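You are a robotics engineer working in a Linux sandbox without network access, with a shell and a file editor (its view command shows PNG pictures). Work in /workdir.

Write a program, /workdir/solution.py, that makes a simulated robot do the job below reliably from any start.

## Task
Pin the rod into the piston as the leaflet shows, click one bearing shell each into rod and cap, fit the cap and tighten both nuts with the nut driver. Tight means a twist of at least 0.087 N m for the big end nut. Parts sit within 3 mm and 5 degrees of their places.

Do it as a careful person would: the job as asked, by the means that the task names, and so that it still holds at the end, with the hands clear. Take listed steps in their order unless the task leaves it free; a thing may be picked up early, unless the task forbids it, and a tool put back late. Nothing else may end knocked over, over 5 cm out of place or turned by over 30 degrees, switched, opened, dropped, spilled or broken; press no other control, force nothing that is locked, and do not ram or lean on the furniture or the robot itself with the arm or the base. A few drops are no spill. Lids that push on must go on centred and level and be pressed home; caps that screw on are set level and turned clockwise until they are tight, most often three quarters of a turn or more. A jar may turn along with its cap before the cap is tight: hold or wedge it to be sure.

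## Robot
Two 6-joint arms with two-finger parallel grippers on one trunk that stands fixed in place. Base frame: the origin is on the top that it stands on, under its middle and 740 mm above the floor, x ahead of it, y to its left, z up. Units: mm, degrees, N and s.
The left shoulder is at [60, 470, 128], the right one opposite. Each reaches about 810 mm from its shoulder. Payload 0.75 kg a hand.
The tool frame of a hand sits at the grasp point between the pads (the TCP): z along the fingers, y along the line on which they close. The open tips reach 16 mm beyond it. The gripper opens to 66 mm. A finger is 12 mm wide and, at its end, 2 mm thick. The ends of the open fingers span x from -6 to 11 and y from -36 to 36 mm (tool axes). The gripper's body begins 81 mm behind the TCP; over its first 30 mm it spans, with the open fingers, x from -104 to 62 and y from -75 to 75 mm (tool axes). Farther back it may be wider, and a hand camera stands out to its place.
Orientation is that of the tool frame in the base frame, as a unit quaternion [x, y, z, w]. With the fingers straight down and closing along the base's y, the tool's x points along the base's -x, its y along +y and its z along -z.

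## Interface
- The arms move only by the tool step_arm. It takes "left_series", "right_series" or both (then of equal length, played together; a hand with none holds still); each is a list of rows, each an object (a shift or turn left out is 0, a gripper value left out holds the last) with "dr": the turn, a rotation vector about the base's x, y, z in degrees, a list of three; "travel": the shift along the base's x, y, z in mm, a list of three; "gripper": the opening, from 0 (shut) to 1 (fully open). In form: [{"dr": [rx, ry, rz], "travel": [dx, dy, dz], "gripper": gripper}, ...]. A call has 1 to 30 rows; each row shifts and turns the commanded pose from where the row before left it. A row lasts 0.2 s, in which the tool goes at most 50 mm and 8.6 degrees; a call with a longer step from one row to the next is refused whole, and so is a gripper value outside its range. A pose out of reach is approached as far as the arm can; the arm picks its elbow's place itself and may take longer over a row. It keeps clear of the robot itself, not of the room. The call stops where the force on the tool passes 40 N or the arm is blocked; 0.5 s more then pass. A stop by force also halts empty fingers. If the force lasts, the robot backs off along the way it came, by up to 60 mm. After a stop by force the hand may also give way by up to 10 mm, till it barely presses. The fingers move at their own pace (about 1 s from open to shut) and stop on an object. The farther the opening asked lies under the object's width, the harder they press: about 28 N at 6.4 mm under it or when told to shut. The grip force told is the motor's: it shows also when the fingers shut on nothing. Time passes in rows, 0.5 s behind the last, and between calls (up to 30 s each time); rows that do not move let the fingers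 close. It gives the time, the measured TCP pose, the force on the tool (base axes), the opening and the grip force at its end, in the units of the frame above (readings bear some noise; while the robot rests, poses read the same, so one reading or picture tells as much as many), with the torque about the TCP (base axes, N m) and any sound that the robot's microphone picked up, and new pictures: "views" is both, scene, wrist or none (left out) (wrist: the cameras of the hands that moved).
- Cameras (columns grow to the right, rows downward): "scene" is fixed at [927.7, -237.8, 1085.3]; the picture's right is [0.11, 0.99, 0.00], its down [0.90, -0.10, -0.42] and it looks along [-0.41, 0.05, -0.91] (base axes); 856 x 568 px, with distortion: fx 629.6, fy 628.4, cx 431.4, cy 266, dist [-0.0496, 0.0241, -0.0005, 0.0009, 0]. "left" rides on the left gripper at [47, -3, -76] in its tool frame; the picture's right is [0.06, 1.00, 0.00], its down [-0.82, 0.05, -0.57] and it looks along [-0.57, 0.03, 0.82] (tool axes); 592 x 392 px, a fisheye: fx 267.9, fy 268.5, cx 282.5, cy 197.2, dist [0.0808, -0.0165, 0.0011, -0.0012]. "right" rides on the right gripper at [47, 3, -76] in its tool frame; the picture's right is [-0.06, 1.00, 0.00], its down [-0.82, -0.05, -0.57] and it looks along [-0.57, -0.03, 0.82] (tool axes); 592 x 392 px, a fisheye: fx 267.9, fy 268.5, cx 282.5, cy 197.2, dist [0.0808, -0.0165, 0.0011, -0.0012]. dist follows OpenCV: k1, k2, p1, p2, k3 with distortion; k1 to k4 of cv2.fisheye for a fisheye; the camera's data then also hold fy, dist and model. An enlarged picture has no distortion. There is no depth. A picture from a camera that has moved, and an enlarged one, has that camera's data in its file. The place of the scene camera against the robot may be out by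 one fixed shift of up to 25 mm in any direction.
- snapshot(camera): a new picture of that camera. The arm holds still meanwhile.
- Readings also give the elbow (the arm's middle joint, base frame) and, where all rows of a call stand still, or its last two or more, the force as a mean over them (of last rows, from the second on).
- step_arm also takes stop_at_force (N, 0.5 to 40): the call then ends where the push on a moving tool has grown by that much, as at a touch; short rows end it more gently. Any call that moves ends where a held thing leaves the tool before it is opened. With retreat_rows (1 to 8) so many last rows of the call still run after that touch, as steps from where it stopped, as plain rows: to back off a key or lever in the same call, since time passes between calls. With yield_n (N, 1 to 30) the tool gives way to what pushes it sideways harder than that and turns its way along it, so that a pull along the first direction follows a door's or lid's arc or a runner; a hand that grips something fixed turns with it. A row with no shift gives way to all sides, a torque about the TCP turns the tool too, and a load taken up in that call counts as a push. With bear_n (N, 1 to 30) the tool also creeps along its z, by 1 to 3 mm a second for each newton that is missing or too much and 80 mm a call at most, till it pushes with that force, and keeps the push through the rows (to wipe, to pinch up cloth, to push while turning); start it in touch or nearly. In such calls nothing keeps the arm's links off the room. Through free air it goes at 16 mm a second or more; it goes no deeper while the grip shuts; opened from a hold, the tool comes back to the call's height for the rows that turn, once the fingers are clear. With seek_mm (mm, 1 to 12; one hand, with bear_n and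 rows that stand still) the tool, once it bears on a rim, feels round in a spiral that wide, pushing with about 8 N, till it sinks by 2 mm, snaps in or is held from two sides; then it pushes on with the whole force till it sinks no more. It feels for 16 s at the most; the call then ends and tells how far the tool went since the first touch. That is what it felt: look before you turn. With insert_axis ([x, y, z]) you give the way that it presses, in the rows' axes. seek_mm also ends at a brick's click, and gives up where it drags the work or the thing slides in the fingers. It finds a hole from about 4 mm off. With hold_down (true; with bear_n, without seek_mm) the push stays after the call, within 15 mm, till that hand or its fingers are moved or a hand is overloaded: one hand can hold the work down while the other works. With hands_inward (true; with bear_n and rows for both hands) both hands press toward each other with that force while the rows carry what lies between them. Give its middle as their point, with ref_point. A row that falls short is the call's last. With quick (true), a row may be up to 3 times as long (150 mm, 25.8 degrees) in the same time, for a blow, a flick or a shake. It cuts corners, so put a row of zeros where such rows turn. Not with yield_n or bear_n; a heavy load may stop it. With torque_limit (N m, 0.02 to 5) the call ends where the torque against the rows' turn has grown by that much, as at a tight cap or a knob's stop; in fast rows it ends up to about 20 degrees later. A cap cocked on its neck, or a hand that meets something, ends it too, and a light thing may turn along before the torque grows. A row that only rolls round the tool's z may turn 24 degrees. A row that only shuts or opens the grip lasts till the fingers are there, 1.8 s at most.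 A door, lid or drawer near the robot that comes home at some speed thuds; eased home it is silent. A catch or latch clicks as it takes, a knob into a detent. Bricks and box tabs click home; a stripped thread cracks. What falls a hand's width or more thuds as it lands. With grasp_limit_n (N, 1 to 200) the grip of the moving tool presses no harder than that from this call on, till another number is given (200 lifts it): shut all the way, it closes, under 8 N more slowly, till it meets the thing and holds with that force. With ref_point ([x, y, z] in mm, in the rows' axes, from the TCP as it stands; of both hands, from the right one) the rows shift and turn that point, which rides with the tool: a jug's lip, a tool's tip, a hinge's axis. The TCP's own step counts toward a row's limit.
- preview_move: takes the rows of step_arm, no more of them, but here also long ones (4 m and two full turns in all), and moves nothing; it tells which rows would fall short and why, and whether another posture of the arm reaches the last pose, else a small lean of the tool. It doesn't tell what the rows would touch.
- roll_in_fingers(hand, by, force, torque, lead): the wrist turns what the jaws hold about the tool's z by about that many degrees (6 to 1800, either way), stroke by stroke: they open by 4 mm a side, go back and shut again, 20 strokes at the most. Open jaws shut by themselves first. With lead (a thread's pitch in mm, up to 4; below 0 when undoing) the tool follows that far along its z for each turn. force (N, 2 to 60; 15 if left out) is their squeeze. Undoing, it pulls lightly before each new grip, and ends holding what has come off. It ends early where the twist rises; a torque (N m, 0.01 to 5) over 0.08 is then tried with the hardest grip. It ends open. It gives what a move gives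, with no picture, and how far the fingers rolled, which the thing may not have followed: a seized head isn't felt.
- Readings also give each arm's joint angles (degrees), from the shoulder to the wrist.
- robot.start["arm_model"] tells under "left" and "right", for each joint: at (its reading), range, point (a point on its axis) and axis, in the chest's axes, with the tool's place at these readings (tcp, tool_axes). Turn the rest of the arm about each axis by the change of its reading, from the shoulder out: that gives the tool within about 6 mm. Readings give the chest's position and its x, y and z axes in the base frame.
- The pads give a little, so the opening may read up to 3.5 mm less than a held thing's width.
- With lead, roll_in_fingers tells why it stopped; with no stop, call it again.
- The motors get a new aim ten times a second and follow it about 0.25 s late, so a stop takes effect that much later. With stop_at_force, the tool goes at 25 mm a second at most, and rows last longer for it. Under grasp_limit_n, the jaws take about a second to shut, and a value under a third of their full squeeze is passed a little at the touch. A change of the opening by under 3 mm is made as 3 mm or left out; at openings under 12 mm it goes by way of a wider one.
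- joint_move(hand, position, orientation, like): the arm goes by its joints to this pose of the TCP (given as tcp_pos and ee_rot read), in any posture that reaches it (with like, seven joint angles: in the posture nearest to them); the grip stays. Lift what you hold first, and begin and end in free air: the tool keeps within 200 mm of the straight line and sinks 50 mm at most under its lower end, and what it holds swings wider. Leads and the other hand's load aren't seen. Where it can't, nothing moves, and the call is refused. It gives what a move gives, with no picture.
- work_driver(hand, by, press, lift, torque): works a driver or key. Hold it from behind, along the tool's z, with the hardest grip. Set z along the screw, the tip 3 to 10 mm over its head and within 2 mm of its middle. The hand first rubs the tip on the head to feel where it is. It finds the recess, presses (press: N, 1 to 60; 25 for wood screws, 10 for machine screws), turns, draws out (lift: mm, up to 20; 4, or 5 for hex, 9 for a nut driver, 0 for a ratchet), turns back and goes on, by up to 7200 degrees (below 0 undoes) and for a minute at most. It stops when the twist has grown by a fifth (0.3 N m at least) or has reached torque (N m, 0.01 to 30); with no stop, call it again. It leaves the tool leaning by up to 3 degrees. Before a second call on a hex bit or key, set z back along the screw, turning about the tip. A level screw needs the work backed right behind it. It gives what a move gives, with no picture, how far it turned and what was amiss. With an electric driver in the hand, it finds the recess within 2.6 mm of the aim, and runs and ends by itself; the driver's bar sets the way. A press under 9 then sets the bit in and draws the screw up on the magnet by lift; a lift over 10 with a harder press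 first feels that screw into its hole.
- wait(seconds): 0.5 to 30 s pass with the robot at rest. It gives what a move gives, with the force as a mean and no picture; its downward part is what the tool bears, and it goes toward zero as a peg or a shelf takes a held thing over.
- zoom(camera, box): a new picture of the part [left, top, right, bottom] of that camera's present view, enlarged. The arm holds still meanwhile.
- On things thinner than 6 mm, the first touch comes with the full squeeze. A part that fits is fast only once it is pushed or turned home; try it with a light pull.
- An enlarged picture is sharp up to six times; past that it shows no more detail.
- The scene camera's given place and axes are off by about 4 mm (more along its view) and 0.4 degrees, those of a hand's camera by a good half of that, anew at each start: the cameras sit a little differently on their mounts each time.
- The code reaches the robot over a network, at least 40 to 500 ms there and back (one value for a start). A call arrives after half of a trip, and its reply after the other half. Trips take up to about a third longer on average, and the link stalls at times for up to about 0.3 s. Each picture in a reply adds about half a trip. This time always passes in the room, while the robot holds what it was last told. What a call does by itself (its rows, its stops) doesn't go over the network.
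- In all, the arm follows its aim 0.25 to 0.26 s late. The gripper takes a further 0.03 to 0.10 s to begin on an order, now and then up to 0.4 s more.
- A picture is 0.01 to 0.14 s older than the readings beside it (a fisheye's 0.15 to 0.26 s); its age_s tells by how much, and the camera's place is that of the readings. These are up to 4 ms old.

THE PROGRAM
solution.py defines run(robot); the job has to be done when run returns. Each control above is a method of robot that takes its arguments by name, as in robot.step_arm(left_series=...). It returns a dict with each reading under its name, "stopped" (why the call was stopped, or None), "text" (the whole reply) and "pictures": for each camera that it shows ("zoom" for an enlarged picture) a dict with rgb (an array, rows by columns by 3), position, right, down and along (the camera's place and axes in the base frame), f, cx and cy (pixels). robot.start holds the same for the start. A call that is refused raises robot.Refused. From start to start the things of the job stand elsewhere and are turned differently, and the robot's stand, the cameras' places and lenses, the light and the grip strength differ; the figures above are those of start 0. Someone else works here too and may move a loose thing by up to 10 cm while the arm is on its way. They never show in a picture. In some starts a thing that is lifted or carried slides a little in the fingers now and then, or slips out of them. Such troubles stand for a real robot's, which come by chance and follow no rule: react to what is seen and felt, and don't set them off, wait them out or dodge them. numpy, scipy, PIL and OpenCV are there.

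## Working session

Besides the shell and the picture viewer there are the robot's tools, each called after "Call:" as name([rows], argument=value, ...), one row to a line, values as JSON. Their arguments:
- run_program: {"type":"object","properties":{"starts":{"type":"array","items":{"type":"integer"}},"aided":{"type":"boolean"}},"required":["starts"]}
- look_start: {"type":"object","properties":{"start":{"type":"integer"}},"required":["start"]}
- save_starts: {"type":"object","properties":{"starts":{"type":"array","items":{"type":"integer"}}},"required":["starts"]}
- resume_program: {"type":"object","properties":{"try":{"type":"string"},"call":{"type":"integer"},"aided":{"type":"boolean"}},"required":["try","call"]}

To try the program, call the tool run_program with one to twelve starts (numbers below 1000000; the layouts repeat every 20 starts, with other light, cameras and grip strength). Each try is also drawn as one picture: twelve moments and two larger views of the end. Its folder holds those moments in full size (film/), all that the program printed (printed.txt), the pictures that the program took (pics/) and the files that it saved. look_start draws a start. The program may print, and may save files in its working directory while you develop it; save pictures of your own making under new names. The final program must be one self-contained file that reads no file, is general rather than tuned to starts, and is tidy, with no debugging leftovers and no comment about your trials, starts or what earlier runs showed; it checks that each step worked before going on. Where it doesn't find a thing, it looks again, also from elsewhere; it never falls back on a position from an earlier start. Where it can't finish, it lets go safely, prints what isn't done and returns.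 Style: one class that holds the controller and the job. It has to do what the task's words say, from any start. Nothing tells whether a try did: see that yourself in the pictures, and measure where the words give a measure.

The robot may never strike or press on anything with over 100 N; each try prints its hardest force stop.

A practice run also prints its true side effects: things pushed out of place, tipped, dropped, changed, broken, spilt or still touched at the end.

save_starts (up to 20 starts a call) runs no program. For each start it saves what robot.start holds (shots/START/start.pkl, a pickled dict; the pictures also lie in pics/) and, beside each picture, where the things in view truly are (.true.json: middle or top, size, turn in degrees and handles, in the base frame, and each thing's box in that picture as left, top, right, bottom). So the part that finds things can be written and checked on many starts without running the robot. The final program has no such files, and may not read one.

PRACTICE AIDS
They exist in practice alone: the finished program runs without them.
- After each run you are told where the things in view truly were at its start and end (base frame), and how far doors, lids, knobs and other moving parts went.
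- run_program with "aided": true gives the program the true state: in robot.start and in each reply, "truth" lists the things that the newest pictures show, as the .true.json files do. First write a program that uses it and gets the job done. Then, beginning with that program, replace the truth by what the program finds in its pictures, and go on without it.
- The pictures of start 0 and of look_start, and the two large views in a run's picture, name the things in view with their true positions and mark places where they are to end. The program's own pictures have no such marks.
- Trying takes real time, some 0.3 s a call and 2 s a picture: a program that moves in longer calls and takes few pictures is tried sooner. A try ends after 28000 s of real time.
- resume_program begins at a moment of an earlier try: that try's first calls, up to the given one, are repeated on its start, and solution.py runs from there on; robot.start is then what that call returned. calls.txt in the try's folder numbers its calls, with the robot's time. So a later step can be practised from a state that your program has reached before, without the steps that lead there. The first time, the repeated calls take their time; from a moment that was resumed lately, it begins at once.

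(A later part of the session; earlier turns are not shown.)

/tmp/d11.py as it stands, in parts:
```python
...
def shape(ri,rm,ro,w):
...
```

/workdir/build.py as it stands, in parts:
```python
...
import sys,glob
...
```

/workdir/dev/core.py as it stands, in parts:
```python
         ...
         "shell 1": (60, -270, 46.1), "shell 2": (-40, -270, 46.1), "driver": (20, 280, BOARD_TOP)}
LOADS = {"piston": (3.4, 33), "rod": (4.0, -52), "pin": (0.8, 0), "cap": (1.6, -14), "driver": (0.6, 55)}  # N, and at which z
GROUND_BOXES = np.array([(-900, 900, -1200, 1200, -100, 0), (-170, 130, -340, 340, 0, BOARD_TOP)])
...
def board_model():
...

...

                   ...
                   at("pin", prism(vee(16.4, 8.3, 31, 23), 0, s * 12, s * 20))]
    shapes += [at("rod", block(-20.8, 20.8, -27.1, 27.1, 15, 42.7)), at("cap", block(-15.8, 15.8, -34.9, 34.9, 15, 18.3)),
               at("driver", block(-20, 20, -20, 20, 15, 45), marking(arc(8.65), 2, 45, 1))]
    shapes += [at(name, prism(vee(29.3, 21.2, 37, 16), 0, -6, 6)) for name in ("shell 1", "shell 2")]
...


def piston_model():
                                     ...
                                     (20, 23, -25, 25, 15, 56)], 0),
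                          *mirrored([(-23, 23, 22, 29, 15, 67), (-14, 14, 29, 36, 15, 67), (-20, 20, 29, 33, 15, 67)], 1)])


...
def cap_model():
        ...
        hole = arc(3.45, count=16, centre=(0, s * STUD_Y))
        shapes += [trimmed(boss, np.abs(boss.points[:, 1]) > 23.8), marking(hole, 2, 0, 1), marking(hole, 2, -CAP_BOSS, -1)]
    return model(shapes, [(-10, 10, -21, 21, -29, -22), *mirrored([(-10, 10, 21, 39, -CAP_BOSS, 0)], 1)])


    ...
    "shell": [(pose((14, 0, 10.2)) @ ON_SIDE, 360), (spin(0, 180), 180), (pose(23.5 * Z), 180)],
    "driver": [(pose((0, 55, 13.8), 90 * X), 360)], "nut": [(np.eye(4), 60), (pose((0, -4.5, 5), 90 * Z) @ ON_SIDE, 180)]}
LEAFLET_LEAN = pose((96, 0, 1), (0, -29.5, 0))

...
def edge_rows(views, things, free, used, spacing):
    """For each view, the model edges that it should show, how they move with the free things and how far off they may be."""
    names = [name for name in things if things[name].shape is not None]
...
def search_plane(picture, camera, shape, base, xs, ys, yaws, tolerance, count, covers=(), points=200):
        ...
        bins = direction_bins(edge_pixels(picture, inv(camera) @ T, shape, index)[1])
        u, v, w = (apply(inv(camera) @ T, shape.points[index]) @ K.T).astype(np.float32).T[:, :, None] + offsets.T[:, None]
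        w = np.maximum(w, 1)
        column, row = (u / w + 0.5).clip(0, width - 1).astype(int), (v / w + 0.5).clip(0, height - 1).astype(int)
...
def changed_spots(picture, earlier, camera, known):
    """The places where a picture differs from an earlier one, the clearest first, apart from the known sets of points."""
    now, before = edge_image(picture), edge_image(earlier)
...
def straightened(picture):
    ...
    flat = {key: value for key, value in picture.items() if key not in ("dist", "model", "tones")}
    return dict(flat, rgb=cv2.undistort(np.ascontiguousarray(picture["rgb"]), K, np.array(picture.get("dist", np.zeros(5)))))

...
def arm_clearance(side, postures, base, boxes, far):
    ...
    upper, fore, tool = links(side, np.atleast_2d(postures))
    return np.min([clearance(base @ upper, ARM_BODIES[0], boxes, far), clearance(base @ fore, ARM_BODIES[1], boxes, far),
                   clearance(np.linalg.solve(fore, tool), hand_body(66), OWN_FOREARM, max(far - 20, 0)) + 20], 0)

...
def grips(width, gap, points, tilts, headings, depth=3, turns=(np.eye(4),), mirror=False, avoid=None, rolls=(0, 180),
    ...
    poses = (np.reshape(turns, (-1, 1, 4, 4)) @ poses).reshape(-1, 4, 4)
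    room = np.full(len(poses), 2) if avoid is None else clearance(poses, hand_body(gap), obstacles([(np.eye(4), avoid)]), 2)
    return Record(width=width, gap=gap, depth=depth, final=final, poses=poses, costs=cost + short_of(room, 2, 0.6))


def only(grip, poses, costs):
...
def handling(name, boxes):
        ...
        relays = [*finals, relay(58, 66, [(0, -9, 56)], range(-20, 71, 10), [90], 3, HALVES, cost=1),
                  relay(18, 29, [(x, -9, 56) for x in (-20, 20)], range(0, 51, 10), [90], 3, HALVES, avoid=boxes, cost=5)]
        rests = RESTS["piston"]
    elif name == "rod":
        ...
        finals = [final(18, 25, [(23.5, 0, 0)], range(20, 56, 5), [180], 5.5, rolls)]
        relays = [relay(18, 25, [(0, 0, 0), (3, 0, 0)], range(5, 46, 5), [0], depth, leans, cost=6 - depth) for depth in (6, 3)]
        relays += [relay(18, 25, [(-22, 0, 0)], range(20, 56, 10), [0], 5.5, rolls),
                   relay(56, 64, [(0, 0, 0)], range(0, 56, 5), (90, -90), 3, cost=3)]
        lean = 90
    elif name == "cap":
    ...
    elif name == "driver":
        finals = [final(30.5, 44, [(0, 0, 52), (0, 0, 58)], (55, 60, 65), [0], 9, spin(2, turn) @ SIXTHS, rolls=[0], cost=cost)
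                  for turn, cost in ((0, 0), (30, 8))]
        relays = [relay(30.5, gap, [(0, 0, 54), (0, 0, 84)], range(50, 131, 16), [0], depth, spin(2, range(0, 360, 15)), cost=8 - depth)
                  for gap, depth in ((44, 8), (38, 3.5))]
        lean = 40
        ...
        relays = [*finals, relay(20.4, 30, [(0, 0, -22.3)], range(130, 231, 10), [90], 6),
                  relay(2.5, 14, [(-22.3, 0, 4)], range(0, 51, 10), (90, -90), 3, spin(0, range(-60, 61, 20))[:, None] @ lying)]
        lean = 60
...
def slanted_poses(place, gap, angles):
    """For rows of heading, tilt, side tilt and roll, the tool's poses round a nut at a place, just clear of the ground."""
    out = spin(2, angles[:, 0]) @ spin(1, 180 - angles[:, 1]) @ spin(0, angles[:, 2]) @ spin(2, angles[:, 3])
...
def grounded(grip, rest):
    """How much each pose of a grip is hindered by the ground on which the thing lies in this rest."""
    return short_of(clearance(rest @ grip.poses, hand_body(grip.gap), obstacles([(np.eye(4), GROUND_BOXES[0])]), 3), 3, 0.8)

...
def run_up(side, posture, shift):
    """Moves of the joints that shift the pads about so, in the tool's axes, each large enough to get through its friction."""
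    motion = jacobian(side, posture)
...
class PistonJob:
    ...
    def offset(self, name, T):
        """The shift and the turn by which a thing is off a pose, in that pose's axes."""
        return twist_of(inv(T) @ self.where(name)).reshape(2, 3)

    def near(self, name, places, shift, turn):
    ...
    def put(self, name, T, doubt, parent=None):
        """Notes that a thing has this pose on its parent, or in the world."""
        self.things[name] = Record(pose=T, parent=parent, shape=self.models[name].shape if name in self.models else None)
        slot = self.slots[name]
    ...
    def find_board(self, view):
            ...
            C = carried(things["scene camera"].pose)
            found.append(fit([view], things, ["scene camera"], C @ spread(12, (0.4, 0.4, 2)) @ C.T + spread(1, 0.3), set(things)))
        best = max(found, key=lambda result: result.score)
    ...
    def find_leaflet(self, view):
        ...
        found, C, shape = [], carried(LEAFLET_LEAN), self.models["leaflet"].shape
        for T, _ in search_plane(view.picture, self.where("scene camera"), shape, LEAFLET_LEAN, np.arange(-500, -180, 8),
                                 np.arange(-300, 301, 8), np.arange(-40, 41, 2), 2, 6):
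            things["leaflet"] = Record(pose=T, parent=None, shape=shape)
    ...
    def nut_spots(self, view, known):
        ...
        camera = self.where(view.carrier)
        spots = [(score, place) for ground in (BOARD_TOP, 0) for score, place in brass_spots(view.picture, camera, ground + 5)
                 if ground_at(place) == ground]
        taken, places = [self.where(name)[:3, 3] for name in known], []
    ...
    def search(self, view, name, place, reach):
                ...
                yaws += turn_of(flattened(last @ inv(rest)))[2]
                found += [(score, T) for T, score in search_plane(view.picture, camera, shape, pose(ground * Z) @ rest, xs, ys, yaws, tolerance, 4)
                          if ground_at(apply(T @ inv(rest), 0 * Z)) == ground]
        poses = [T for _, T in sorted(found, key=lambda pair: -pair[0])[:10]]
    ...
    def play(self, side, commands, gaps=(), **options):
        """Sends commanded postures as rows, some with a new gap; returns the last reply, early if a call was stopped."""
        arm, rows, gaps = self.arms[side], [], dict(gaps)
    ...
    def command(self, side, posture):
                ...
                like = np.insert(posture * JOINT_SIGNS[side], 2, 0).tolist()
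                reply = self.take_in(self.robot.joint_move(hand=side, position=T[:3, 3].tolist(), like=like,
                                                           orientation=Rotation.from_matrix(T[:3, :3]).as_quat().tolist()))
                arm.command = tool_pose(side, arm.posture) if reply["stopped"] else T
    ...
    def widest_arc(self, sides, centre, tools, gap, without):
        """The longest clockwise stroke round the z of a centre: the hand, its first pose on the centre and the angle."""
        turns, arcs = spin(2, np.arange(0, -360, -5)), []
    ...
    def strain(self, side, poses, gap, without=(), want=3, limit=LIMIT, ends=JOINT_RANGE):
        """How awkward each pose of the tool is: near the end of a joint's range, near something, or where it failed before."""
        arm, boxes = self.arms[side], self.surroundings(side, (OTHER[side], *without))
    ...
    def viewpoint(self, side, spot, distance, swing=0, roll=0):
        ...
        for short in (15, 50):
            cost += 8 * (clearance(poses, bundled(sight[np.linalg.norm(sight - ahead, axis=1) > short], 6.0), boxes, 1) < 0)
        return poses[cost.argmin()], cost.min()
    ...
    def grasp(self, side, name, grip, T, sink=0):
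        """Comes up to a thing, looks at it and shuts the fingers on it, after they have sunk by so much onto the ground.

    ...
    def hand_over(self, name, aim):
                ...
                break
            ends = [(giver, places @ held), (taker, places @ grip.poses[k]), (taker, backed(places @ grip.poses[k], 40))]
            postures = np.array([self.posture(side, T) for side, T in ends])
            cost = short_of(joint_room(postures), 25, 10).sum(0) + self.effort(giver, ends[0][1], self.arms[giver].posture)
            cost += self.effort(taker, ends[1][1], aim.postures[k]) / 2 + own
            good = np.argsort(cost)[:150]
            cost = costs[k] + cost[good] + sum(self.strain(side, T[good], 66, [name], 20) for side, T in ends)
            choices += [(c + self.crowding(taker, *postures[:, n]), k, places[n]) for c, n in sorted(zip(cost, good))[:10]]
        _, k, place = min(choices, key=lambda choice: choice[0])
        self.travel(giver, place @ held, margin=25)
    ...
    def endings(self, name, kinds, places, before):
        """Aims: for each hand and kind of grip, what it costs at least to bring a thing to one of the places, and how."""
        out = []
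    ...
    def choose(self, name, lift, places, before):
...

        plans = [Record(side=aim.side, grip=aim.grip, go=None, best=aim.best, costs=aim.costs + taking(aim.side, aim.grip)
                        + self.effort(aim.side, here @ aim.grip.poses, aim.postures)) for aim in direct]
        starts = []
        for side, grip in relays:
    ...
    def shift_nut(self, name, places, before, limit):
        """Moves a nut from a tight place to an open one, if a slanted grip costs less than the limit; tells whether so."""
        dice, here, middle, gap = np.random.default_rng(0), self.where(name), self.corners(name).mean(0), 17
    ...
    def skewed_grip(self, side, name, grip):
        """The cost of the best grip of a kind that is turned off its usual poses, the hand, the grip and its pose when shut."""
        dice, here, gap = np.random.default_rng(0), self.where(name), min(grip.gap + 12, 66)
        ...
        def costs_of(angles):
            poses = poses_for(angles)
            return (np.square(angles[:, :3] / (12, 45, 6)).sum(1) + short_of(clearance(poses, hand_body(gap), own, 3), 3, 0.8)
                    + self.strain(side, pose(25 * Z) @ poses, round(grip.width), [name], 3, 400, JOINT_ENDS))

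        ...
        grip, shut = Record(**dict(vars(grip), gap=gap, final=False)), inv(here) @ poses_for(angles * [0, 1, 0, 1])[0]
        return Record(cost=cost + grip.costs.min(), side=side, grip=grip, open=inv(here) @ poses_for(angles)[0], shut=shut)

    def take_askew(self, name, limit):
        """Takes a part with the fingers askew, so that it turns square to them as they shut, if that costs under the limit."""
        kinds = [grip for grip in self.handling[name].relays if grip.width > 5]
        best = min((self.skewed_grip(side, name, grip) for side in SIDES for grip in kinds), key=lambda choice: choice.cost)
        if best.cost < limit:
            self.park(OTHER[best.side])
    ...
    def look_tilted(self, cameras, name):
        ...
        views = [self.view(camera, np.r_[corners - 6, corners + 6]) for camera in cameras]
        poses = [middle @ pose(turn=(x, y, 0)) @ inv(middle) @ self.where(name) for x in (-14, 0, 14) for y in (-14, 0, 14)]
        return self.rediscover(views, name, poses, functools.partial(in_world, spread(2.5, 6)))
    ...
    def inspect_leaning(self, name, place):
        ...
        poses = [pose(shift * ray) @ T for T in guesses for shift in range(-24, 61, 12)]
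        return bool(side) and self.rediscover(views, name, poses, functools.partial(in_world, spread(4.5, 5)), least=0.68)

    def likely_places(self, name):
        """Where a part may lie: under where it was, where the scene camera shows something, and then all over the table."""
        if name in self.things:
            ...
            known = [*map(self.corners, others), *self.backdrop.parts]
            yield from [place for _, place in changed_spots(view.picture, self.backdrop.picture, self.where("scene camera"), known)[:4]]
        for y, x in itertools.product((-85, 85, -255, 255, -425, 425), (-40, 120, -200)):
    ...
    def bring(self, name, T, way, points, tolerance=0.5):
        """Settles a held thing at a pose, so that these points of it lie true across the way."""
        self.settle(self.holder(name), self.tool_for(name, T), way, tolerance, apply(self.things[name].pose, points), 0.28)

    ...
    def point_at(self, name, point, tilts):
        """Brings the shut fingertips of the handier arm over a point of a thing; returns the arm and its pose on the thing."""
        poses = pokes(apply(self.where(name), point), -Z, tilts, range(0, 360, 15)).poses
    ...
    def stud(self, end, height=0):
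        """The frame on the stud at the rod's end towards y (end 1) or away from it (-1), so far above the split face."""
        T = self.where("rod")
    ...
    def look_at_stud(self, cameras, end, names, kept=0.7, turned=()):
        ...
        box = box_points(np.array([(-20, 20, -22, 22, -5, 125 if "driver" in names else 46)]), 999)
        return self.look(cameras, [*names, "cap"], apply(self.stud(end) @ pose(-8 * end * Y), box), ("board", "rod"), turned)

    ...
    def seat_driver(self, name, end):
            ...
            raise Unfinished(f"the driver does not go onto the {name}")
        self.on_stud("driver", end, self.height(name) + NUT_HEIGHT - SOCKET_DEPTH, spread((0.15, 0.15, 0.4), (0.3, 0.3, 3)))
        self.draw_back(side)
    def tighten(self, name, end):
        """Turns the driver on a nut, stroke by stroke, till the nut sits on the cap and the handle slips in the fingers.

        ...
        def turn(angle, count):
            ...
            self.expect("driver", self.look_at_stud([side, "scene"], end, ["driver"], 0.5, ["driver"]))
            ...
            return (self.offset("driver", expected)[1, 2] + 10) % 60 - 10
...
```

```bash
cd /workdir/dev; python - <<'E'
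from ed import *
sub('m','LOADS = {"piston": (3.4, 33), "rod": (4.0, -52), "pin": (0.8, 0), "cap": (1.6, -14), "driver": (0.6, 55)}  # N, and at which z',
 'LOADS = {  # the weight (N) of each heavier part, and at which z of its frame that acts\n    "piston": (3.4, 33), "rod": (4.0, -52), "pin": (0.8, 0), "cap": (1.6, -14), "driver": (0.6, 55)}')
sub('m','15, 42.7)), at("cap", block','15, 42.7)),\n               at("cap", block')
sub('m','(-14, 14, 29, 36, 15, 67), (-20, 20, 29, 33','(-14, 14, 29, 36, 15, 67),\n                                     (-20, 20, 29, 33')
sub('m','> 23.8), marking(hole, 2, 0, 1), marking','> 23.8),\n                   marking(hole, 2, 0, 1), marking')
sub('m','90 * X), 360)], "nut": [','90 * X), 360)],\n    "nut": [')
sub('c','"""For each view, the model edges that it should show, how they move with the free things and how far off they may be."""','"""For each view, the model edges it should show, how they move with the free things and how far off they may be."""')
sub('c','''        u, v, w = (apply(inv(camera) @ T, shape.points[index]) @ K.T).astype(np.float32).T[:, :, None] + offsets.T[:, None]
''','''        rays = (apply(inv(camera) @ T, shape.points[index]) @ K.T).astype(np.float32)
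        u, v, w = rays.T[:, :, None] + offsets.T[:, None]
''')
sub('c','"""The places where a picture differs from an earlier one, the clearest first, apart from the known sets of points."""','"""The places where a picture differs from an earlier one, clearest first, apart from the known sets of points."""')
sub('c','''    return dict(flat, rgb=cv2.undistort(np.ascontiguousarray(picture["rgb"]), K, np.array(picture.get("dist", np.zeros(5)))))''',
'''    distortion = np.array(picture.get("dist", np.zeros(5)))
    return dict(flat, rgb=cv2.undistort(np.ascontiguousarray(picture["rgb"]), K, distortion))''')
sub('d','boxes, far), clearance(base @ fore,','boxes, far),\n                   clearance(base @ fore,')
sub('e','''    room = np.full(len(poses), 2) if avoid is None else clearance(poses, hand_body(gap), obstacles([(np.eye(4), avoid)]), 2)
''','''    room = np.full(len(poses), 2)
    if avoid is not None:
        room = clearance(poses, hand_body(gap), obstacles([(np.eye(4), avoid)]), 2)
''')
sub('e','range(0, 51, 10), [90], 3, HALVES, avoid=boxes, cost=5)]','range(0, 51, 10), [90], 3, HALVES,\n                        avoid=boxes, cost=5)]')
sub('e','leans, cost=6 - depth) for depth','leans, cost=6 - depth)\n                  for depth')
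sub('e','''        finals = [final(30.5, 44, [(0, 0, 52), (0, 0, 58)], (55, 60, 65), [0], 9, spin(2, turn) @ SIXTHS, rolls=[0], cost=cost)
                  for turn, cost in ((0, 0), (30, 8))]
        relays = [relay(30.5, gap, [(0, 0, 54), (0, 0, 84)], range(50, 131, 16), [0], depth, spin(2, range(0, 360, 15)), cost=8 - depth)
''','''        flats, corners, turns = SIXTHS, spin(2, 30) @ SIXTHS, spin(2, range(0, 360, 15))
        finals = [final(30.5, 44, [(0, 0, 52), (0, 0, 58)], (55, 60, 65), [0], 9, faces, rolls=[0], cost=cost)
                  for faces, cost in ((flats, 0), (corners, 8))]
        relays = [relay(30.5, gap, [(0, 0, 54), (0, 0, 84)], range(50, 131, 16), [0], depth, turns, cost=8 - depth)
''')
sub('e','(90, -90), 3, spin(0, range(-60, 61, 20))[:, None] @ lying)]','(90, -90), 3,\n                        spin(0, range(-60, 61, 20))[:, None] @ lying)]')
sub('e','''"""For rows of heading, tilt, side tilt and roll, the tool's poses round a nut at a place, just clear of the ground."""''','''"""For rows of heading, tilt, side tilt and roll, the tool's poses round a nut, just clear of the ground."""''')
sub('e','''    return short_of(clearance(rest @ grip.poses, hand_body(grip.gap), obstacles([(np.eye(4), GROUND_BOXES[0])]), 3), 3, 0.8)''',
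'''    ground = obstacles([(np.eye(4), GROUND_BOXES[0])])
    return short_of(clearance(rest @ grip.poses, hand_body(grip.gap), ground, 3), 3, 0.8)''')
sub('e','''"""Moves of the joints that shift the pads about so, in the tool's axes, each large enough to get through its friction."""''','''"""Joint moves that shift the pads about so, in the tool's axes, each large enough to get through its friction."""''')
sub('e','''        self.things[name] = Record(pose=T, parent=parent, shape=self.models[name].shape if name in self.models else None)''',
'''        shape = self.models[name].shape if name in self.models else None
        self.things[name] = Record(pose=T, parent=parent, shape=shape)''')
sub('e','''            found.append(fit([view], things, ["scene camera"], C @ spread(12, (0.4, 0.4, 2)) @ C.T + spread(1, 0.3), set(things)))''',
'''            doubt = C @ spread(12, (0.4, 0.4, 2)) @ C.T + spread(1, 0.3)
            found.append(fit([view], things, ["scene camera"], doubt, set(things)))''')
sub('e','''shape, LEAFLET_LEAN, np.arange(-500, -180, 8),
                                 np.arange(-300''','''shape, LEAFLET_LEAN,
                                 np.arange(-500, -180, 8), np.arange(-300''')
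sub('e','''for ground in (BOARD_TOP, 0) for score, place in brass_spots(view.picture, camera, ground + 5)
                 if ground_at''','''for ground in (BOARD_TOP, 0)
                 for score, place in brass_spots(view.picture, camera, ground + 5) if ground_at''')
sub('e','''                found += [(score, T) for T, score in search_plane(view.picture, camera, shape, pose(ground * Z) @ rest, xs, ys, yaws, tolerance, 4)
                          if ground_at(apply(T @ inv(rest), 0 * Z)) == ground]''','''                hits = search_plane(view.picture, camera, shape, pose(ground * Z) @ rest, xs, ys, yaws, tolerance, 4)
                found += [(score, T) for T, score in hits if ground_at(apply(T @ inv(rest), 0 * Z)) == ground]''')
sub('e','"""Sends commanded postures as rows, some with a new gap; returns the last reply, early if a call was stopped."""','"""Sends commanded postures as rows, some with a new gap; returns the last reply, early after a stop."""')
sub('e','''                reply = self.take_in(self.robot.joint_move(hand=side, position=T[:3, 3].tolist(), like=like,
                                                           orientation=Rotation.from_matrix(T[:3, :3]).as_quat().tolist()))''',
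'''                place, turn = T[:3, 3].tolist(), Rotation.from_matrix(T[:3, :3]).as_quat().tolist()
                reply = self.take_in(self.robot.joint_move(hand=side, position=place, orientation=turn, like=like))''')
sub('e','"""The longest clockwise stroke round the z of a centre: the hand, its first pose on the centre and the angle."""','"""The longest clockwise stroke round the z of a centre: the hand, its first pose on that and the angle."""')
sub('e','''"""How awkward each pose of the tool is: near the end of a joint's range, near something, or where it failed before."""''','''"""How awkward each pose of the tool is: near the end of a joint's range, near a thing, or where it snagged."""''')
sub('e','''            cost += 8 * (clearance(poses, bundled(sight[np.linalg.norm(sight - ahead, axis=1) > short], 6.0), boxes, 1) < 0)''',
'''            line = bundled(sight[np.linalg.norm(sight - ahead, axis=1) > short], 6.0)
            cost += 8 * (clearance(poses, line, boxes, 1) < 0)''')
sub('f','"""Comes up to a thing, looks at it and shuts the fingers on it, after they have sunk by so much onto the ground.','"""Comes up to a thing, looks at it and shuts the fingers on it, once they have sunk so far onto the ground.')
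sub('f','''            ends = [(giver, places @ held), (taker, places @ grip.poses[k]), (taker, backed(places @ grip.poses[k], 40))]''',
'''            giving, taking = places @ held, places @ grip.poses[k]
            ends = [(giver, giving), (taker, taking), (taker, backed(taking, 40))]''')
sub('f','self.effort(giver, ends[0][1], self.arms[giver].posture)','self.effort(giver, giving, self.arms[giver].posture)')
sub('f','self.effort(taker, ends[1][1], aim.postures[k])','self.effort(taker, taking, aim.postures[k])')
sub('f','k, places[n]) for c, n in sorted','k, places[n])\n                        for c, n in sorted')
sub('f','"""Aims: for each hand and kind of grip, what it costs at least to bring a thing to one of the places, and how."""','"""Aims: for each hand and kind of grip, the least cost of bringing a thing to one of the places, and how."""')
sub('f','''best=aim.best, costs=aim.costs + taking(aim.side, aim.grip)
                        + self.effort(aim.side, here @ aim.grip.poses, aim.postures)) for aim in direct]''','''best=aim.best,
                        costs=aim.costs + taking(aim.side, aim.grip)
                        + self.effort(aim.side, here @ aim.grip.poses, aim.postures)) for aim in direct]''')
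sub('f','"""Moves a nut from a tight place to an open one, if a slanted grip costs less than the limit; tells whether so."""','"""Moves a nut from a tight place to an open one, if a slanted grip costs under the limit; tells whether so."""')
sub('f','"""The cost of the best grip of a kind that is turned off its usual poses, the hand, the grip and its pose when shut."""','"""The best grip of a kind that is turned off its usual poses: its cost, the hand, its poses open and shut."""')
sub('f','.sum(1) + short_of(clearance(poses, hand_body(gap), own, 3), 3, 0.8)','.sum(1)\n                    + short_of(clearance(poses, hand_body(gap), own, 3), 3, 0.8)')
sub('f','''side=side, grip=grip, open=inv(here) @ poses_for(angles)[0], shut=shut)''','''side=side, grip=grip, shut=shut,
                      open=inv(here) @ poses_for(angles)[0])''')
sub('f','"""Takes a part with the fingers askew, so that it turns square to them as they shut, if that costs under the limit."""','"""Takes a part with the fingers askew, so that it turns square as they shut, if that costs under the limit."""')
sub('f','for grip in kinds), key=lambda choice: choice.cost)','for grip in kinds),\n                   key=lambda choice: choice.cost)')
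sub('f','@ self.where(name) for x in (-14, 0, 14)','@ self.where(name)\n                 for x in (-14, 0, 14)')
sub('f','''        return bool(side) and self.rediscover(views, name, poses, functools.partial(in_world, spread(4.5, 5)), least=0.68)''',
'''        doubt = functools.partial(in_world, spread(4.5, 5))
        return bool(side) and self.rediscover(views, name, poses, doubt, least=0.68)''')
sub('f','"""Where a part may lie: under where it was, where the scene camera shows something, and then all over the table."""','"""Where a part may lie: under where it was, where the scene camera shows something, then all over the table."""')
sub('f','''            yield from [place for _, place in changed_spots(view.picture, self.backdrop.picture, self.where("scene camera"), known)[:4]]''',
'''            spots = changed_spots(view.picture, self.backdrop.picture, self.where("scene camera"), known)
            yield from [place for _, place in spots[:4]]''')
sub('f','''        self.settle(self.holder(name), self.tool_for(name, T), way, tolerance, apply(self.things[name].pose, points), 0.28)''',
'''        points = apply(self.things[name].pose, points)
        self.settle(self.holder(name), self.tool_for(name, T), way, tolerance, points, lengthwise=0.28)''')
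sub('f','"""Brings the shut fingertips of the handier arm over a point of a thing; returns the arm and its pose on the thing."""','"""Brings the handier arm\'s shut fingertips over a point of a thing; returns the arm and its pose on that."""')
sub('g','''"""The frame on the stud at the rod's end towards y (end 1) or away from it (-1), so far above the split face."""''','''"""The frame on the rod's stud towards y (end 1) or away from it (-1), so far above the split face."""''')
sub('g','''        return self.look(cameras, [*names, "cap"], apply(self.stud(end) @ pose(-8 * end * Y), box), ("board", "rod"), turned)''',
'''        box = apply(self.stud(end) @ pose(-8 * end * Y), box)
        return self.look(cameras, [*names, "cap"], box, ("board", "rod"), turned)''')
sub('g','''        self.on_stud("driver", end, self.height(name) + NUT_HEIGHT - SOCKET_DEPTH, spread((0.15, 0.15, 0.4), (0.3, 0.3, 3)))''',
'''        mouth = self.height(name) + NUT_HEIGHT - SOCKET_DEPTH
        self.on_stud("driver", end, mouth, spread((0.15, 0.15, 0.4), (0.3, 0.3, 3)))''')
sub('g','"""Turns the driver on a nut, stroke by stroke, till the nut sits on the cap and the handle slips in the fingers.','"""Turns the driver on a nut, stroke by stroke, till the nut sits and the handle slips in the fingers.')
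sub('g','''            self.put(name, self.things["driver"].pose @ pose((SOCKET_DEPTH - NUT_HEIGHT) * Z, 30 * Z), spread(0.3, 0.2), "rod")''',
'''            in_socket = self.things["driver"].pose @ pose((SOCKET_DEPTH - NUT_HEIGHT) * Z, 30 * Z)
            self.put(name, in_socket, spread(0.3, 0.2), "rod")''')
E
cd ..; awk 'length>120{print FILENAME":"FNR":"length": "$0}' src/*.py; python build.py full; cat solution.py; cd dev; python dry.py 1-12 12,7 | cut -c1-400
```

```text
import sys; sys.path.insert(0,'/workdir/dev')
from dv import *
def run(robot):
    begin(robot).run()
12 done 18s len 29.8 piston ls 20.9 | piston ld 8.9 | rod rh 12.5 | rod ld 2.7 | pin rh 9.4 | pin ld 1.7 | shell 2 rd 6.0 | shell 1 rh 7.5 | shell 1 ld 0.5 | cap lh 7.5 | cap rd 1.0 | nut 1 ld 4.1 | nut 2 rs 15.2 | nut 2 rd 5.4 | driver ld 3.7 | driver ld 3.6 | driver ld 4.4
7 done 34s len 31.1 piston rs 19.1 | piston rd 9.1 | rod rh 25.2 | rod lh 18.2 | rod rd 13.2 | pin rh 11.0 | pin ld 3.0 | shell 2 rd 6.0 | shell 1 rh 7.5 | shell 1 ld 0.5 | cap lh 7.5 | cap rd 1.2 | nut 2 ls 14.2 | nut 2 ld 4.0 | nut 1 NONE 0.0 | nut 1 rd 5.1 | driver ld 3.7 | driver ld 3.6 | driver ld 4.4
```

Call:
run_program(starts=[53,58,59,60,61,62,67,70])

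```text
start 53: the program ran to its end; ended at 1745 s after 1029 calls; force stops 0; side effects: none; picture: runs/068_start53/film.png
truly, at the start (base frame, mm): forged piston rod middle [485.0, -130.0, 100.0], turned 90.0 degrees; wrist pin middle [615.0, -120.0, 35.0], turned 90.0 degrees; big end cap middle [485.0, 190.0, 34.0], turned 90.0 degrees; bearing shell middle [615.0, -240.0, 35.0], turned 90.0 degrees; bearing shell middle [515.0, -240.0, 35.0], turned 90.0 degrees; big end nut middle [393.0, 117.0, 20.0], turned -2.0 degrees; big end nut middle [454.0, 106.0, 20.0], turned -135.0 degrees; mailer leaflet middle [233.0, -860.0, 173.0], turned 90.0 degrees; piston leaflet middle [217.0, 35.0, 133.0], turned 89.0 degrees; piston parts board middle [535.0, 30.0, 81.0], turned 90.0 degrees; slipper piston middle [555.0, 30.0, 41.0], turned 90.0 degrees; cylinder head leaflet middle [27.0, -860.0, 173.0], turned 90.0 degrees; stubby nut driver middle [575.0, 310.0, 64.0], turned 90.0 degrees
truly, at the end (base frame, mm): forged piston rod middle [555.0, 30.0, 113.0], turned 90.0 degrees; big end cap middle [555.0, 28.0, 180.0], turned 89.0 degrees; bearing shell middle [555.0, 28.0, 177.0], turned 89.0 degrees; bearing shell middle [555.0, 29.0, 154.0], turned 90.0 degrees; big end nut middle [556.0, 59.0, 194.0], turned 61.0 degrees; big end nut middle [555.0, -3.0, 193.0], turned -91.0 degrees; stubby nut driver middle [575.0, 310.0, 64.0], turned 29.0 degrees; piston leaflet middle [217.0, 35.0, 133.0], turned 89.0 degrees
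The rod is pinned into the piston, both shells and the cap are in, and both nuts are tight.

start 58: the program ran to its end; ended at 1657 s after 937 calls; force stops 0; side effects: none; picture: runs/068_start58/film.png
truly, at the start (base frame, mm): forged piston rod middle [485.0, -130.0, 100.0], turned 90.0 degrees; wrist pin middle [615.0, -120.0, 35.0], turned 90.0 degrees; big end cap middle [485.0, 190.0, 34.0], turned 90.0 degrees; bearing shell middle [615.0, -240.0, 35.0], turned 90.0 degrees; bearing shell middle [515.0, -240.0, 35.0], turned 90.0 degrees; big end nut middle [557.0, 206.0, 20.0], turned -40.0 degrees; big end nut middle [507.0, 275.0, 20.0], turned 130.0 degrees; mailer leaflet middle [234.0, -860.0, 173.0], turned 90.0 degrees; piston leaflet middle [212.0, 50.0, 133.0], turned 100.0 degrees; piston parts board middle [535.0, 30.0, 81.0], turned 90.0 degrees; slipper piston middle [555.0, 30.0, 41.0], turned 90.0 degrees; stubby nut driver middle [575.0, 310.0, 64.0], turned 90.0 degrees; cylinder head leaflet middle [28.0, -860.0, 173.0], turned 90.0 degrees
truly, at the end (base frame, mm): forged piston rod middle [556.0, 31.0, 113.0], turned 90.0 degrees; wrist pin middle [556.0, 30.0, 46.0], turned 90.0 degrees; big end cap middle [485.0, 190.0, 34.0], turned 90.0 degrees; bearing shell middle [615.0, -241.0, 35.0], turned 90.0 degrees; bearing shell middle [563.0, 32.0, 153.0], turned 90.0 degrees; big end nut middle [557.0, 206.0, 20.0], turned -40.0 degrees; big end nut middle [507.0, 275.0, 20.0], turned 130.0 degrees; stubby nut driver middle [575.0, 310.0, 64.0], turned 90.0 degrees; piston leaflet middle [212.0, 50.0, 133.0], turned 100.0 degrees
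Trouble: the shell 2 is not where it should be.
Trouble: the shell 2 is not where it should be.
Trouble: the shell 2 is not where it should be.
Trouble: the shell 2 is not where it should be.
Trouble: the shell 2 is not to be found.
Trouble: the shell 2 is not to be found.
Not done: clicking a shell into the rod, clicking a shell into the cap, fitting the cap, starting the nut 2, starting the nut 1, tightening the nut 2, tightening the nut 1, putting the driver back.

start 59: the program ran to its end; ended at 441 s after 282 calls; force stops 0; side effects: none; picture: runs/068_start59/film.png
truly, at the start (base frame, mm): forged piston rod middle [485.0, -130.0, 100.0], turned 90.0 degrees; wrist pin middle [615.0, -120.0, 35.0], turned 90.0 degrees; big end cap middle [485.0, 190.0, 34.0], turned 90.0 degrees; bearing shell middle [615.0, -240.0, 35.0], turned 90.0 degrees; bearing shell middle [515.0, -240.0, 35.0], turned 90.0 degrees; mailer leaflet middle [233.0, -860.0, 173.0], turned 90.0 degrees; cylinder head leaflet middle [27.0, -860.0, 173.0], turned 90.0 degrees
truly, at the end (base frame, mm): forged piston rod middle [556.0, 31.0, 113.0], turned 90.0 degrees; wrist pin middle [661.0, 57.0, 24.0], turned 1.0 degrees; big end cap middle [485.0, 190.0, 34.0], turned 90.0 degrees; bearing shell middle [615.0, -240.0, 35.0], turned 90.0 degrees; bearing shell middle [515.0, -240.0, 35.0], turned 90.0 degrees; big end nut middle [570.0, 201.0, 20.0], turned -59.0 degrees; big end nut middle [431.0, -27.0, 20.0], turned -30.0 degrees; stubby nut driver middle [575.0, 310.0, 64.0], turned 90.0 degrees; piston leaflet middle [228.0, 9.0, 133.0], turned 98.0 degrees
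Trouble: the pin slipped out of the fingers.
Trouble: no hand can bring the pin to its place.
Trouble: no hand can bring the pin to its place.
Trouble: no hand can bring the pin to its place.
Trouble: no hand can bring the pin to its place.
Trouble: no hand can bring the pin to its place.
Trouble: no hand can bring the pin to its place.
Trouble: no hand can bring the pin to its place.
Not done: putting the pin in, pushing the pin home, clicking a shell into the rod, clicking a shell into the cap, fitting the cap, starting the nut 2, starting the nut 1, tightening the nut 2, tightening the nut 1, putting the driver back.

start 60: the program ran to its end; ended at 2721 s after 1433 calls; force stops 1, the hardest at 40 N; side effects: none; picture: runs/068_start60/film.png
truly, at the start (base frame, mm): forged piston rod middle [485.0, -130.0, 100.0], turned 90.0 degrees; wrist pin middle [615.0, -120.0, 35.0], turned 90.0 degrees; big end cap middle [485.0, 190.0, 34.0], turned 90.0 degrees; bearing shell middle [615.0, -240.0, 35.0], turned 90.0 degrees; bearing shell middle [515.0, -240.0, 35.0], turned 90.0 degrees; big end nut middle [395.0, 108.0, 20.0], turned 117.0 degrees; big end nut middle [457.0, 264.0, 20.0], turned -54.0 degrees; mailer leaflet middle [234.0, -860.0, 173.0], turned 90.0 degrees; stubby nut driver middle [575.0, 310.0, 64.0], turned 90.0 degrees; piston leaflet middle [243.0, -34.0, 133.0], turned 90.0 degrees; slipper piston middle [555.0, 30.0, 41.0], turned 90.0 degrees; piston parts board middle [535.0, 30.0, 81.0], turned 90.0 degrees; cylinder head leaflet middle [28.0, -860.0, 173.0], turned 90.0 degrees
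truly, at the end (base frame, mm): forged piston rod middle [555.0, 29.0, 113.0], turned 89.0 degrees; big end cap middle [555.0, 29.0, 180.0], turned -91.0 degrees; bearing shell middle [555.0, 29.0, 177.0], turned -91.0 degrees; bearing shell middle [555.0, 29.0, 154.0], turned -91.0 degrees; big end nut middle [556.0, 60.0, 194.0], turned 1.0 degrees; piston leaflet middle [243.0, -34.0, 133.0], turned 90.0 degrees; stubby nut driver middle [554.0, -2.0, 239.0], turned 26.0 degrees
Trouble: the shell 2 slipped out of the fingers.
Trouble: the cap slipped out of the fingers.
Trouble: the left arm did not get to its goal.
Trouble: the driver is not to be found.
Trouble: the driver is not to be found.
Not done: putting the driver back.

start 61: the program ran to its end; ended at 1655 s after 1050 calls; force stops 0; side effects: none; picture: runs/068_start61/film.png
truly, at the start (base frame, mm): forged piston rod middle [485.0, -130.0, 100.0], turned 90.0 degrees; wrist pin middle [615.0, -120.0, 35.0], turned 90.0 degrees; big end cap middle [485.0, 190.0, 34.0], turned 90.0 degrees; bearing shell middle [615.0, -240.0, 35.0], turned 90.0 degrees; bearing shell middle [515.0, -240.0, 35.0], turned 90.0 degrees; big end nut middle [421.0, 72.0, 20.0], turned -57.0 degrees; big end nut middle [457.0, 124.0, 20.0], turned -70.0 degrees; piston leaflet middle [256.0, 148.0, 133.0], turned 87.0 degrees; stubby nut driver middle [575.0, 310.0, 64.0], turned 90.0 degrees; piston parts board middle [535.0, 30.0, 81.0], turned 90.0 degrees; slipper piston middle [555.0, 30.0, 41.0], turned 90.0 degrees
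truly, at the end (base frame, mm): forged piston rod middle [554.0, 30.0, 113.0], turned 90.0 degrees; big end cap middle [554.0, 29.0, 180.0], turned -91.0 degrees; bearing shell middle [554.0, 29.0, 177.0], turned -91.0 degrees; bearing shell middle [554.0, 29.0, 154.0], turned 90.0 degrees; big end nut middle [554.0, -3.0, 193.0], turned -33.0 degrees; big end nut middle [554.0, 59.0, 194.0], turned -10.0 degrees; piston leaflet middle [256.0, 148.0, 133.0], turned 87.0 degrees; stubby nut driver middle [573.0, 311.0, 64.0], turned 15.0 degrees
The rod is pinned into the piston, both shells and the cap are in, and both nuts are tight.

start 62: the program ran to its end; ended at 1672 s after 1128 calls; force stops 0; side effects: none; picture: runs/068_start62/film.png
truly, at the start (base frame, mm): forged piston rod middle [485.0, -130.0, 100.0], turned 90.0 degrees; wrist pin middle [615.0, -120.0, 35.0], turned 90.0 degrees; big end cap middle [485.0, 190.0, 34.0], turned 90.0 degrees; bearing shell middle [615.0, -240.0, 35.0], turned 90.0 degrees; bearing shell middle [515.0, -240.0, 35.0], turned 90.0 degrees; big end nut middle [568.0, 195.0, 20.0], turned 159.0 degrees; big end nut middle [492.0, 128.0, 20.0], turned 19.0 degrees; piston leaflet middle [207.0, -28.0, 133.0], turned 87.0 degrees; piston parts board middle [535.0, 30.0, 81.0], turned 90.0 degrees; slipper piston middle [555.0, 30.0, 41.0], turned 90.0 degrees; stubby nut driver middle [575.0, 310.0, 64.0], turned 90.0 degrees
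truly, at the end (base frame, mm): forged piston rod middle [555.0, 30.0, 113.0], turned 89.0 degrees; wrist pin middle [555.0, 31.0, 46.0], turned -91.0 degrees; big end cap middle [555.0, 30.0, 180.0], turned -90.0 degrees; bearing shell middle [555.0, 30.0, 177.0], turned -90.0 degrees; bearing shell middle [555.0, 30.0, 154.0], turned 89.0 degrees; big end nut middle [555.0, 60.0, 194.0], turned -178.0 degrees; big end nut middle [555.0, -2.0, 193.0], turned 45.0 degrees; stubby nut driver middle [575.0, 309.0, 64.0], turned 76.0 degrees; piston leaflet middle [207.0, -28.0, 133.0], turned 87.0 degrees
Trouble: the shell 2 has moved.
Trouble: the shell 2 has moved.
Trouble: the cap slipped out of the fingers.
The rod is pinned into the piston, both shells and the cap are in, and both nuts are tight.

start 67: the program ran to its end; ended at 2180 s after 1774 calls; force stops 0; side effects: none; picture: runs/068_start67/film.png
truly, at the start (base frame, mm): forged piston rod middle [485.0, -130.0, 100.0], turned 90.0 degrees; wrist pin middle [615.0, -120.0, 35.0], turned 90.0 degrees; big end cap middle [485.0, 190.0, 34.0], turned 90.0 degrees; bearing shell middle [615.0, -240.0, 35.0], turned 90.0 degrees; bearing shell middle [515.0, -240.0, 35.0], turned 90.0 degrees; big end nut middle [523.0, -93.0, 20.0], turned 108.0 degrees; big end nut middle [419.0, 111.0, 20.0], turned 164.0 degrees; mailer leaflet middle [233.0, -860.0, 173.0], turned 90.0 degrees; piston leaflet middle [245.0, 112.0, 133.0], turned 92.0 degrees; cylinder head leaflet middle [27.0, -860.0, 173.0], turned 90.0 degrees; piston parts board middle [535.0, 30.0, 81.0], turned 90.0 degrees; slipper piston middle [555.0, 30.0, 41.0], turned 90.0 degrees; stubby nut driver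 middle [575.0, 310.0, 64.0], turned 90.0 degrees
truly, at the end (base frame, mm): forged piston rod middle [556.0, 30.0, 113.0], turned 90.0 degrees; big end cap middle [556.0, 32.0, 180.0], turned 90.0 degrees; bearing shell middle [556.0, 31.0, 154.0], turned 90.0 degrees; big end nut middle [556.0, 1.0, 200.0], turned 51.0 degrees; big end nut middle [556.0, 63.0, 199.0], turned -167.0 degrees; piston leaflet middle [245.0, 112.0, 133.0], turned 92.0 degrees; stubby nut driver middle [580.0, 216.0, 64.0], turned 58.0 degrees
Trouble: the cap slipped out of the fingers.
Trouble: the cap slipped out of the fingers.
Trouble: the driver does not go onto the nut 2.
Trouble: the driver does not go onto the nut 2.
Trouble: the driver does not go onto the nut 2.
Trouble: the driver does not go onto the nut 2.
Trouble: the driver does not go onto the nut 2.
Trouble: the driver does not go onto the nut 2.
Trouble: the driver does not go onto the nut 2.
Trouble: the driver does not go onto the nut 2.
Not done: tightening the nut 2, tightening the nut 1, putting the driver back.

start 70: the program ran to its end; ended at 832 s after 410 calls; force stops 2, the hardest at 40 N; side effects: none; picture: runs/068_start70/film.png
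truly, at the start (base frame, mm): forged piston rod middle [485.0, -230.0, 100.0], turned 90.0 degrees; wrist pin middle [615.0, -220.0, 35.0], turned 90.0 degrees; big end cap middle [485.0, 90.0, 34.0], turned 90.0 degrees; bearing shell middle [615.0, -340.0, 35.0], turned 90.0 degrees; bearing shell middle [515.0, -340.0, 35.0], turned 90.0 degrees; big end nut middle [443.0, -163.0, 20.0], turned -26.0 degrees; big end nut middle [401.0, -96.0, 20.0], turned -37.0 degrees; piston leaflet middle [247.0, -86.0, 133.0], turned 91.0 degrees; stubby nut driver middle [575.0, 210.0, 64.0], turned 90.0 degrees; piston parts board middle [535.0, -70.0, 81.0], turned 90.0 degrees; slipper piston middle [555.0, -70.0, 41.0], turned 90.0 degrees
truly, at the end (base frame, mm): forged piston rod middle [485.0, -230.0, 100.0], turned 90.0 degrees; wrist pin middle [615.0, -220.0, 35.0], turned 90.0 degrees; big end cap middle [485.0, 90.0, 34.0], turned 90.0 degrees; bearing shell middle [615.0, -341.0, 35.0], turned 90.0 degrees; bearing shell middle [515.0, -341.0, 35.0], turned 90.0 degrees; big end nut middle [443.0, -163.0, 20.0], turned -26.0 degrees; big end nut middle [401.0, -96.0, 20.0], turned -37.0 degrees; piston leaflet middle [247.0, -86.0, 133.0], turned 91.0 degrees; stubby nut driver middle [575.0, 210.0, 64.0], turned 90.0 degrees
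Trouble: the left hand met something.
Trouble: there is no free way for the left arm.
Trouble: there is no free way for the left arm.
Trouble: there is no free way for the left arm.
Trouble: the left hand met something.
Trouble: there is no free way for the left arm.
Trouble: there is no free way for the right arm.
Trouble: there is no free way for the left arm.
Not done: turning the piston's open side to the robot, setting the rod into the piston, putting the pin in, pushing the pin home, clicking a shell into the rod, clicking a shell into the cap, fitting the cap, starting the nut 2, starting the nut 1, tightening the nut 2, tightening the nut 1, putting the driver back.
Trouble: there is no free way for the left arm.
```

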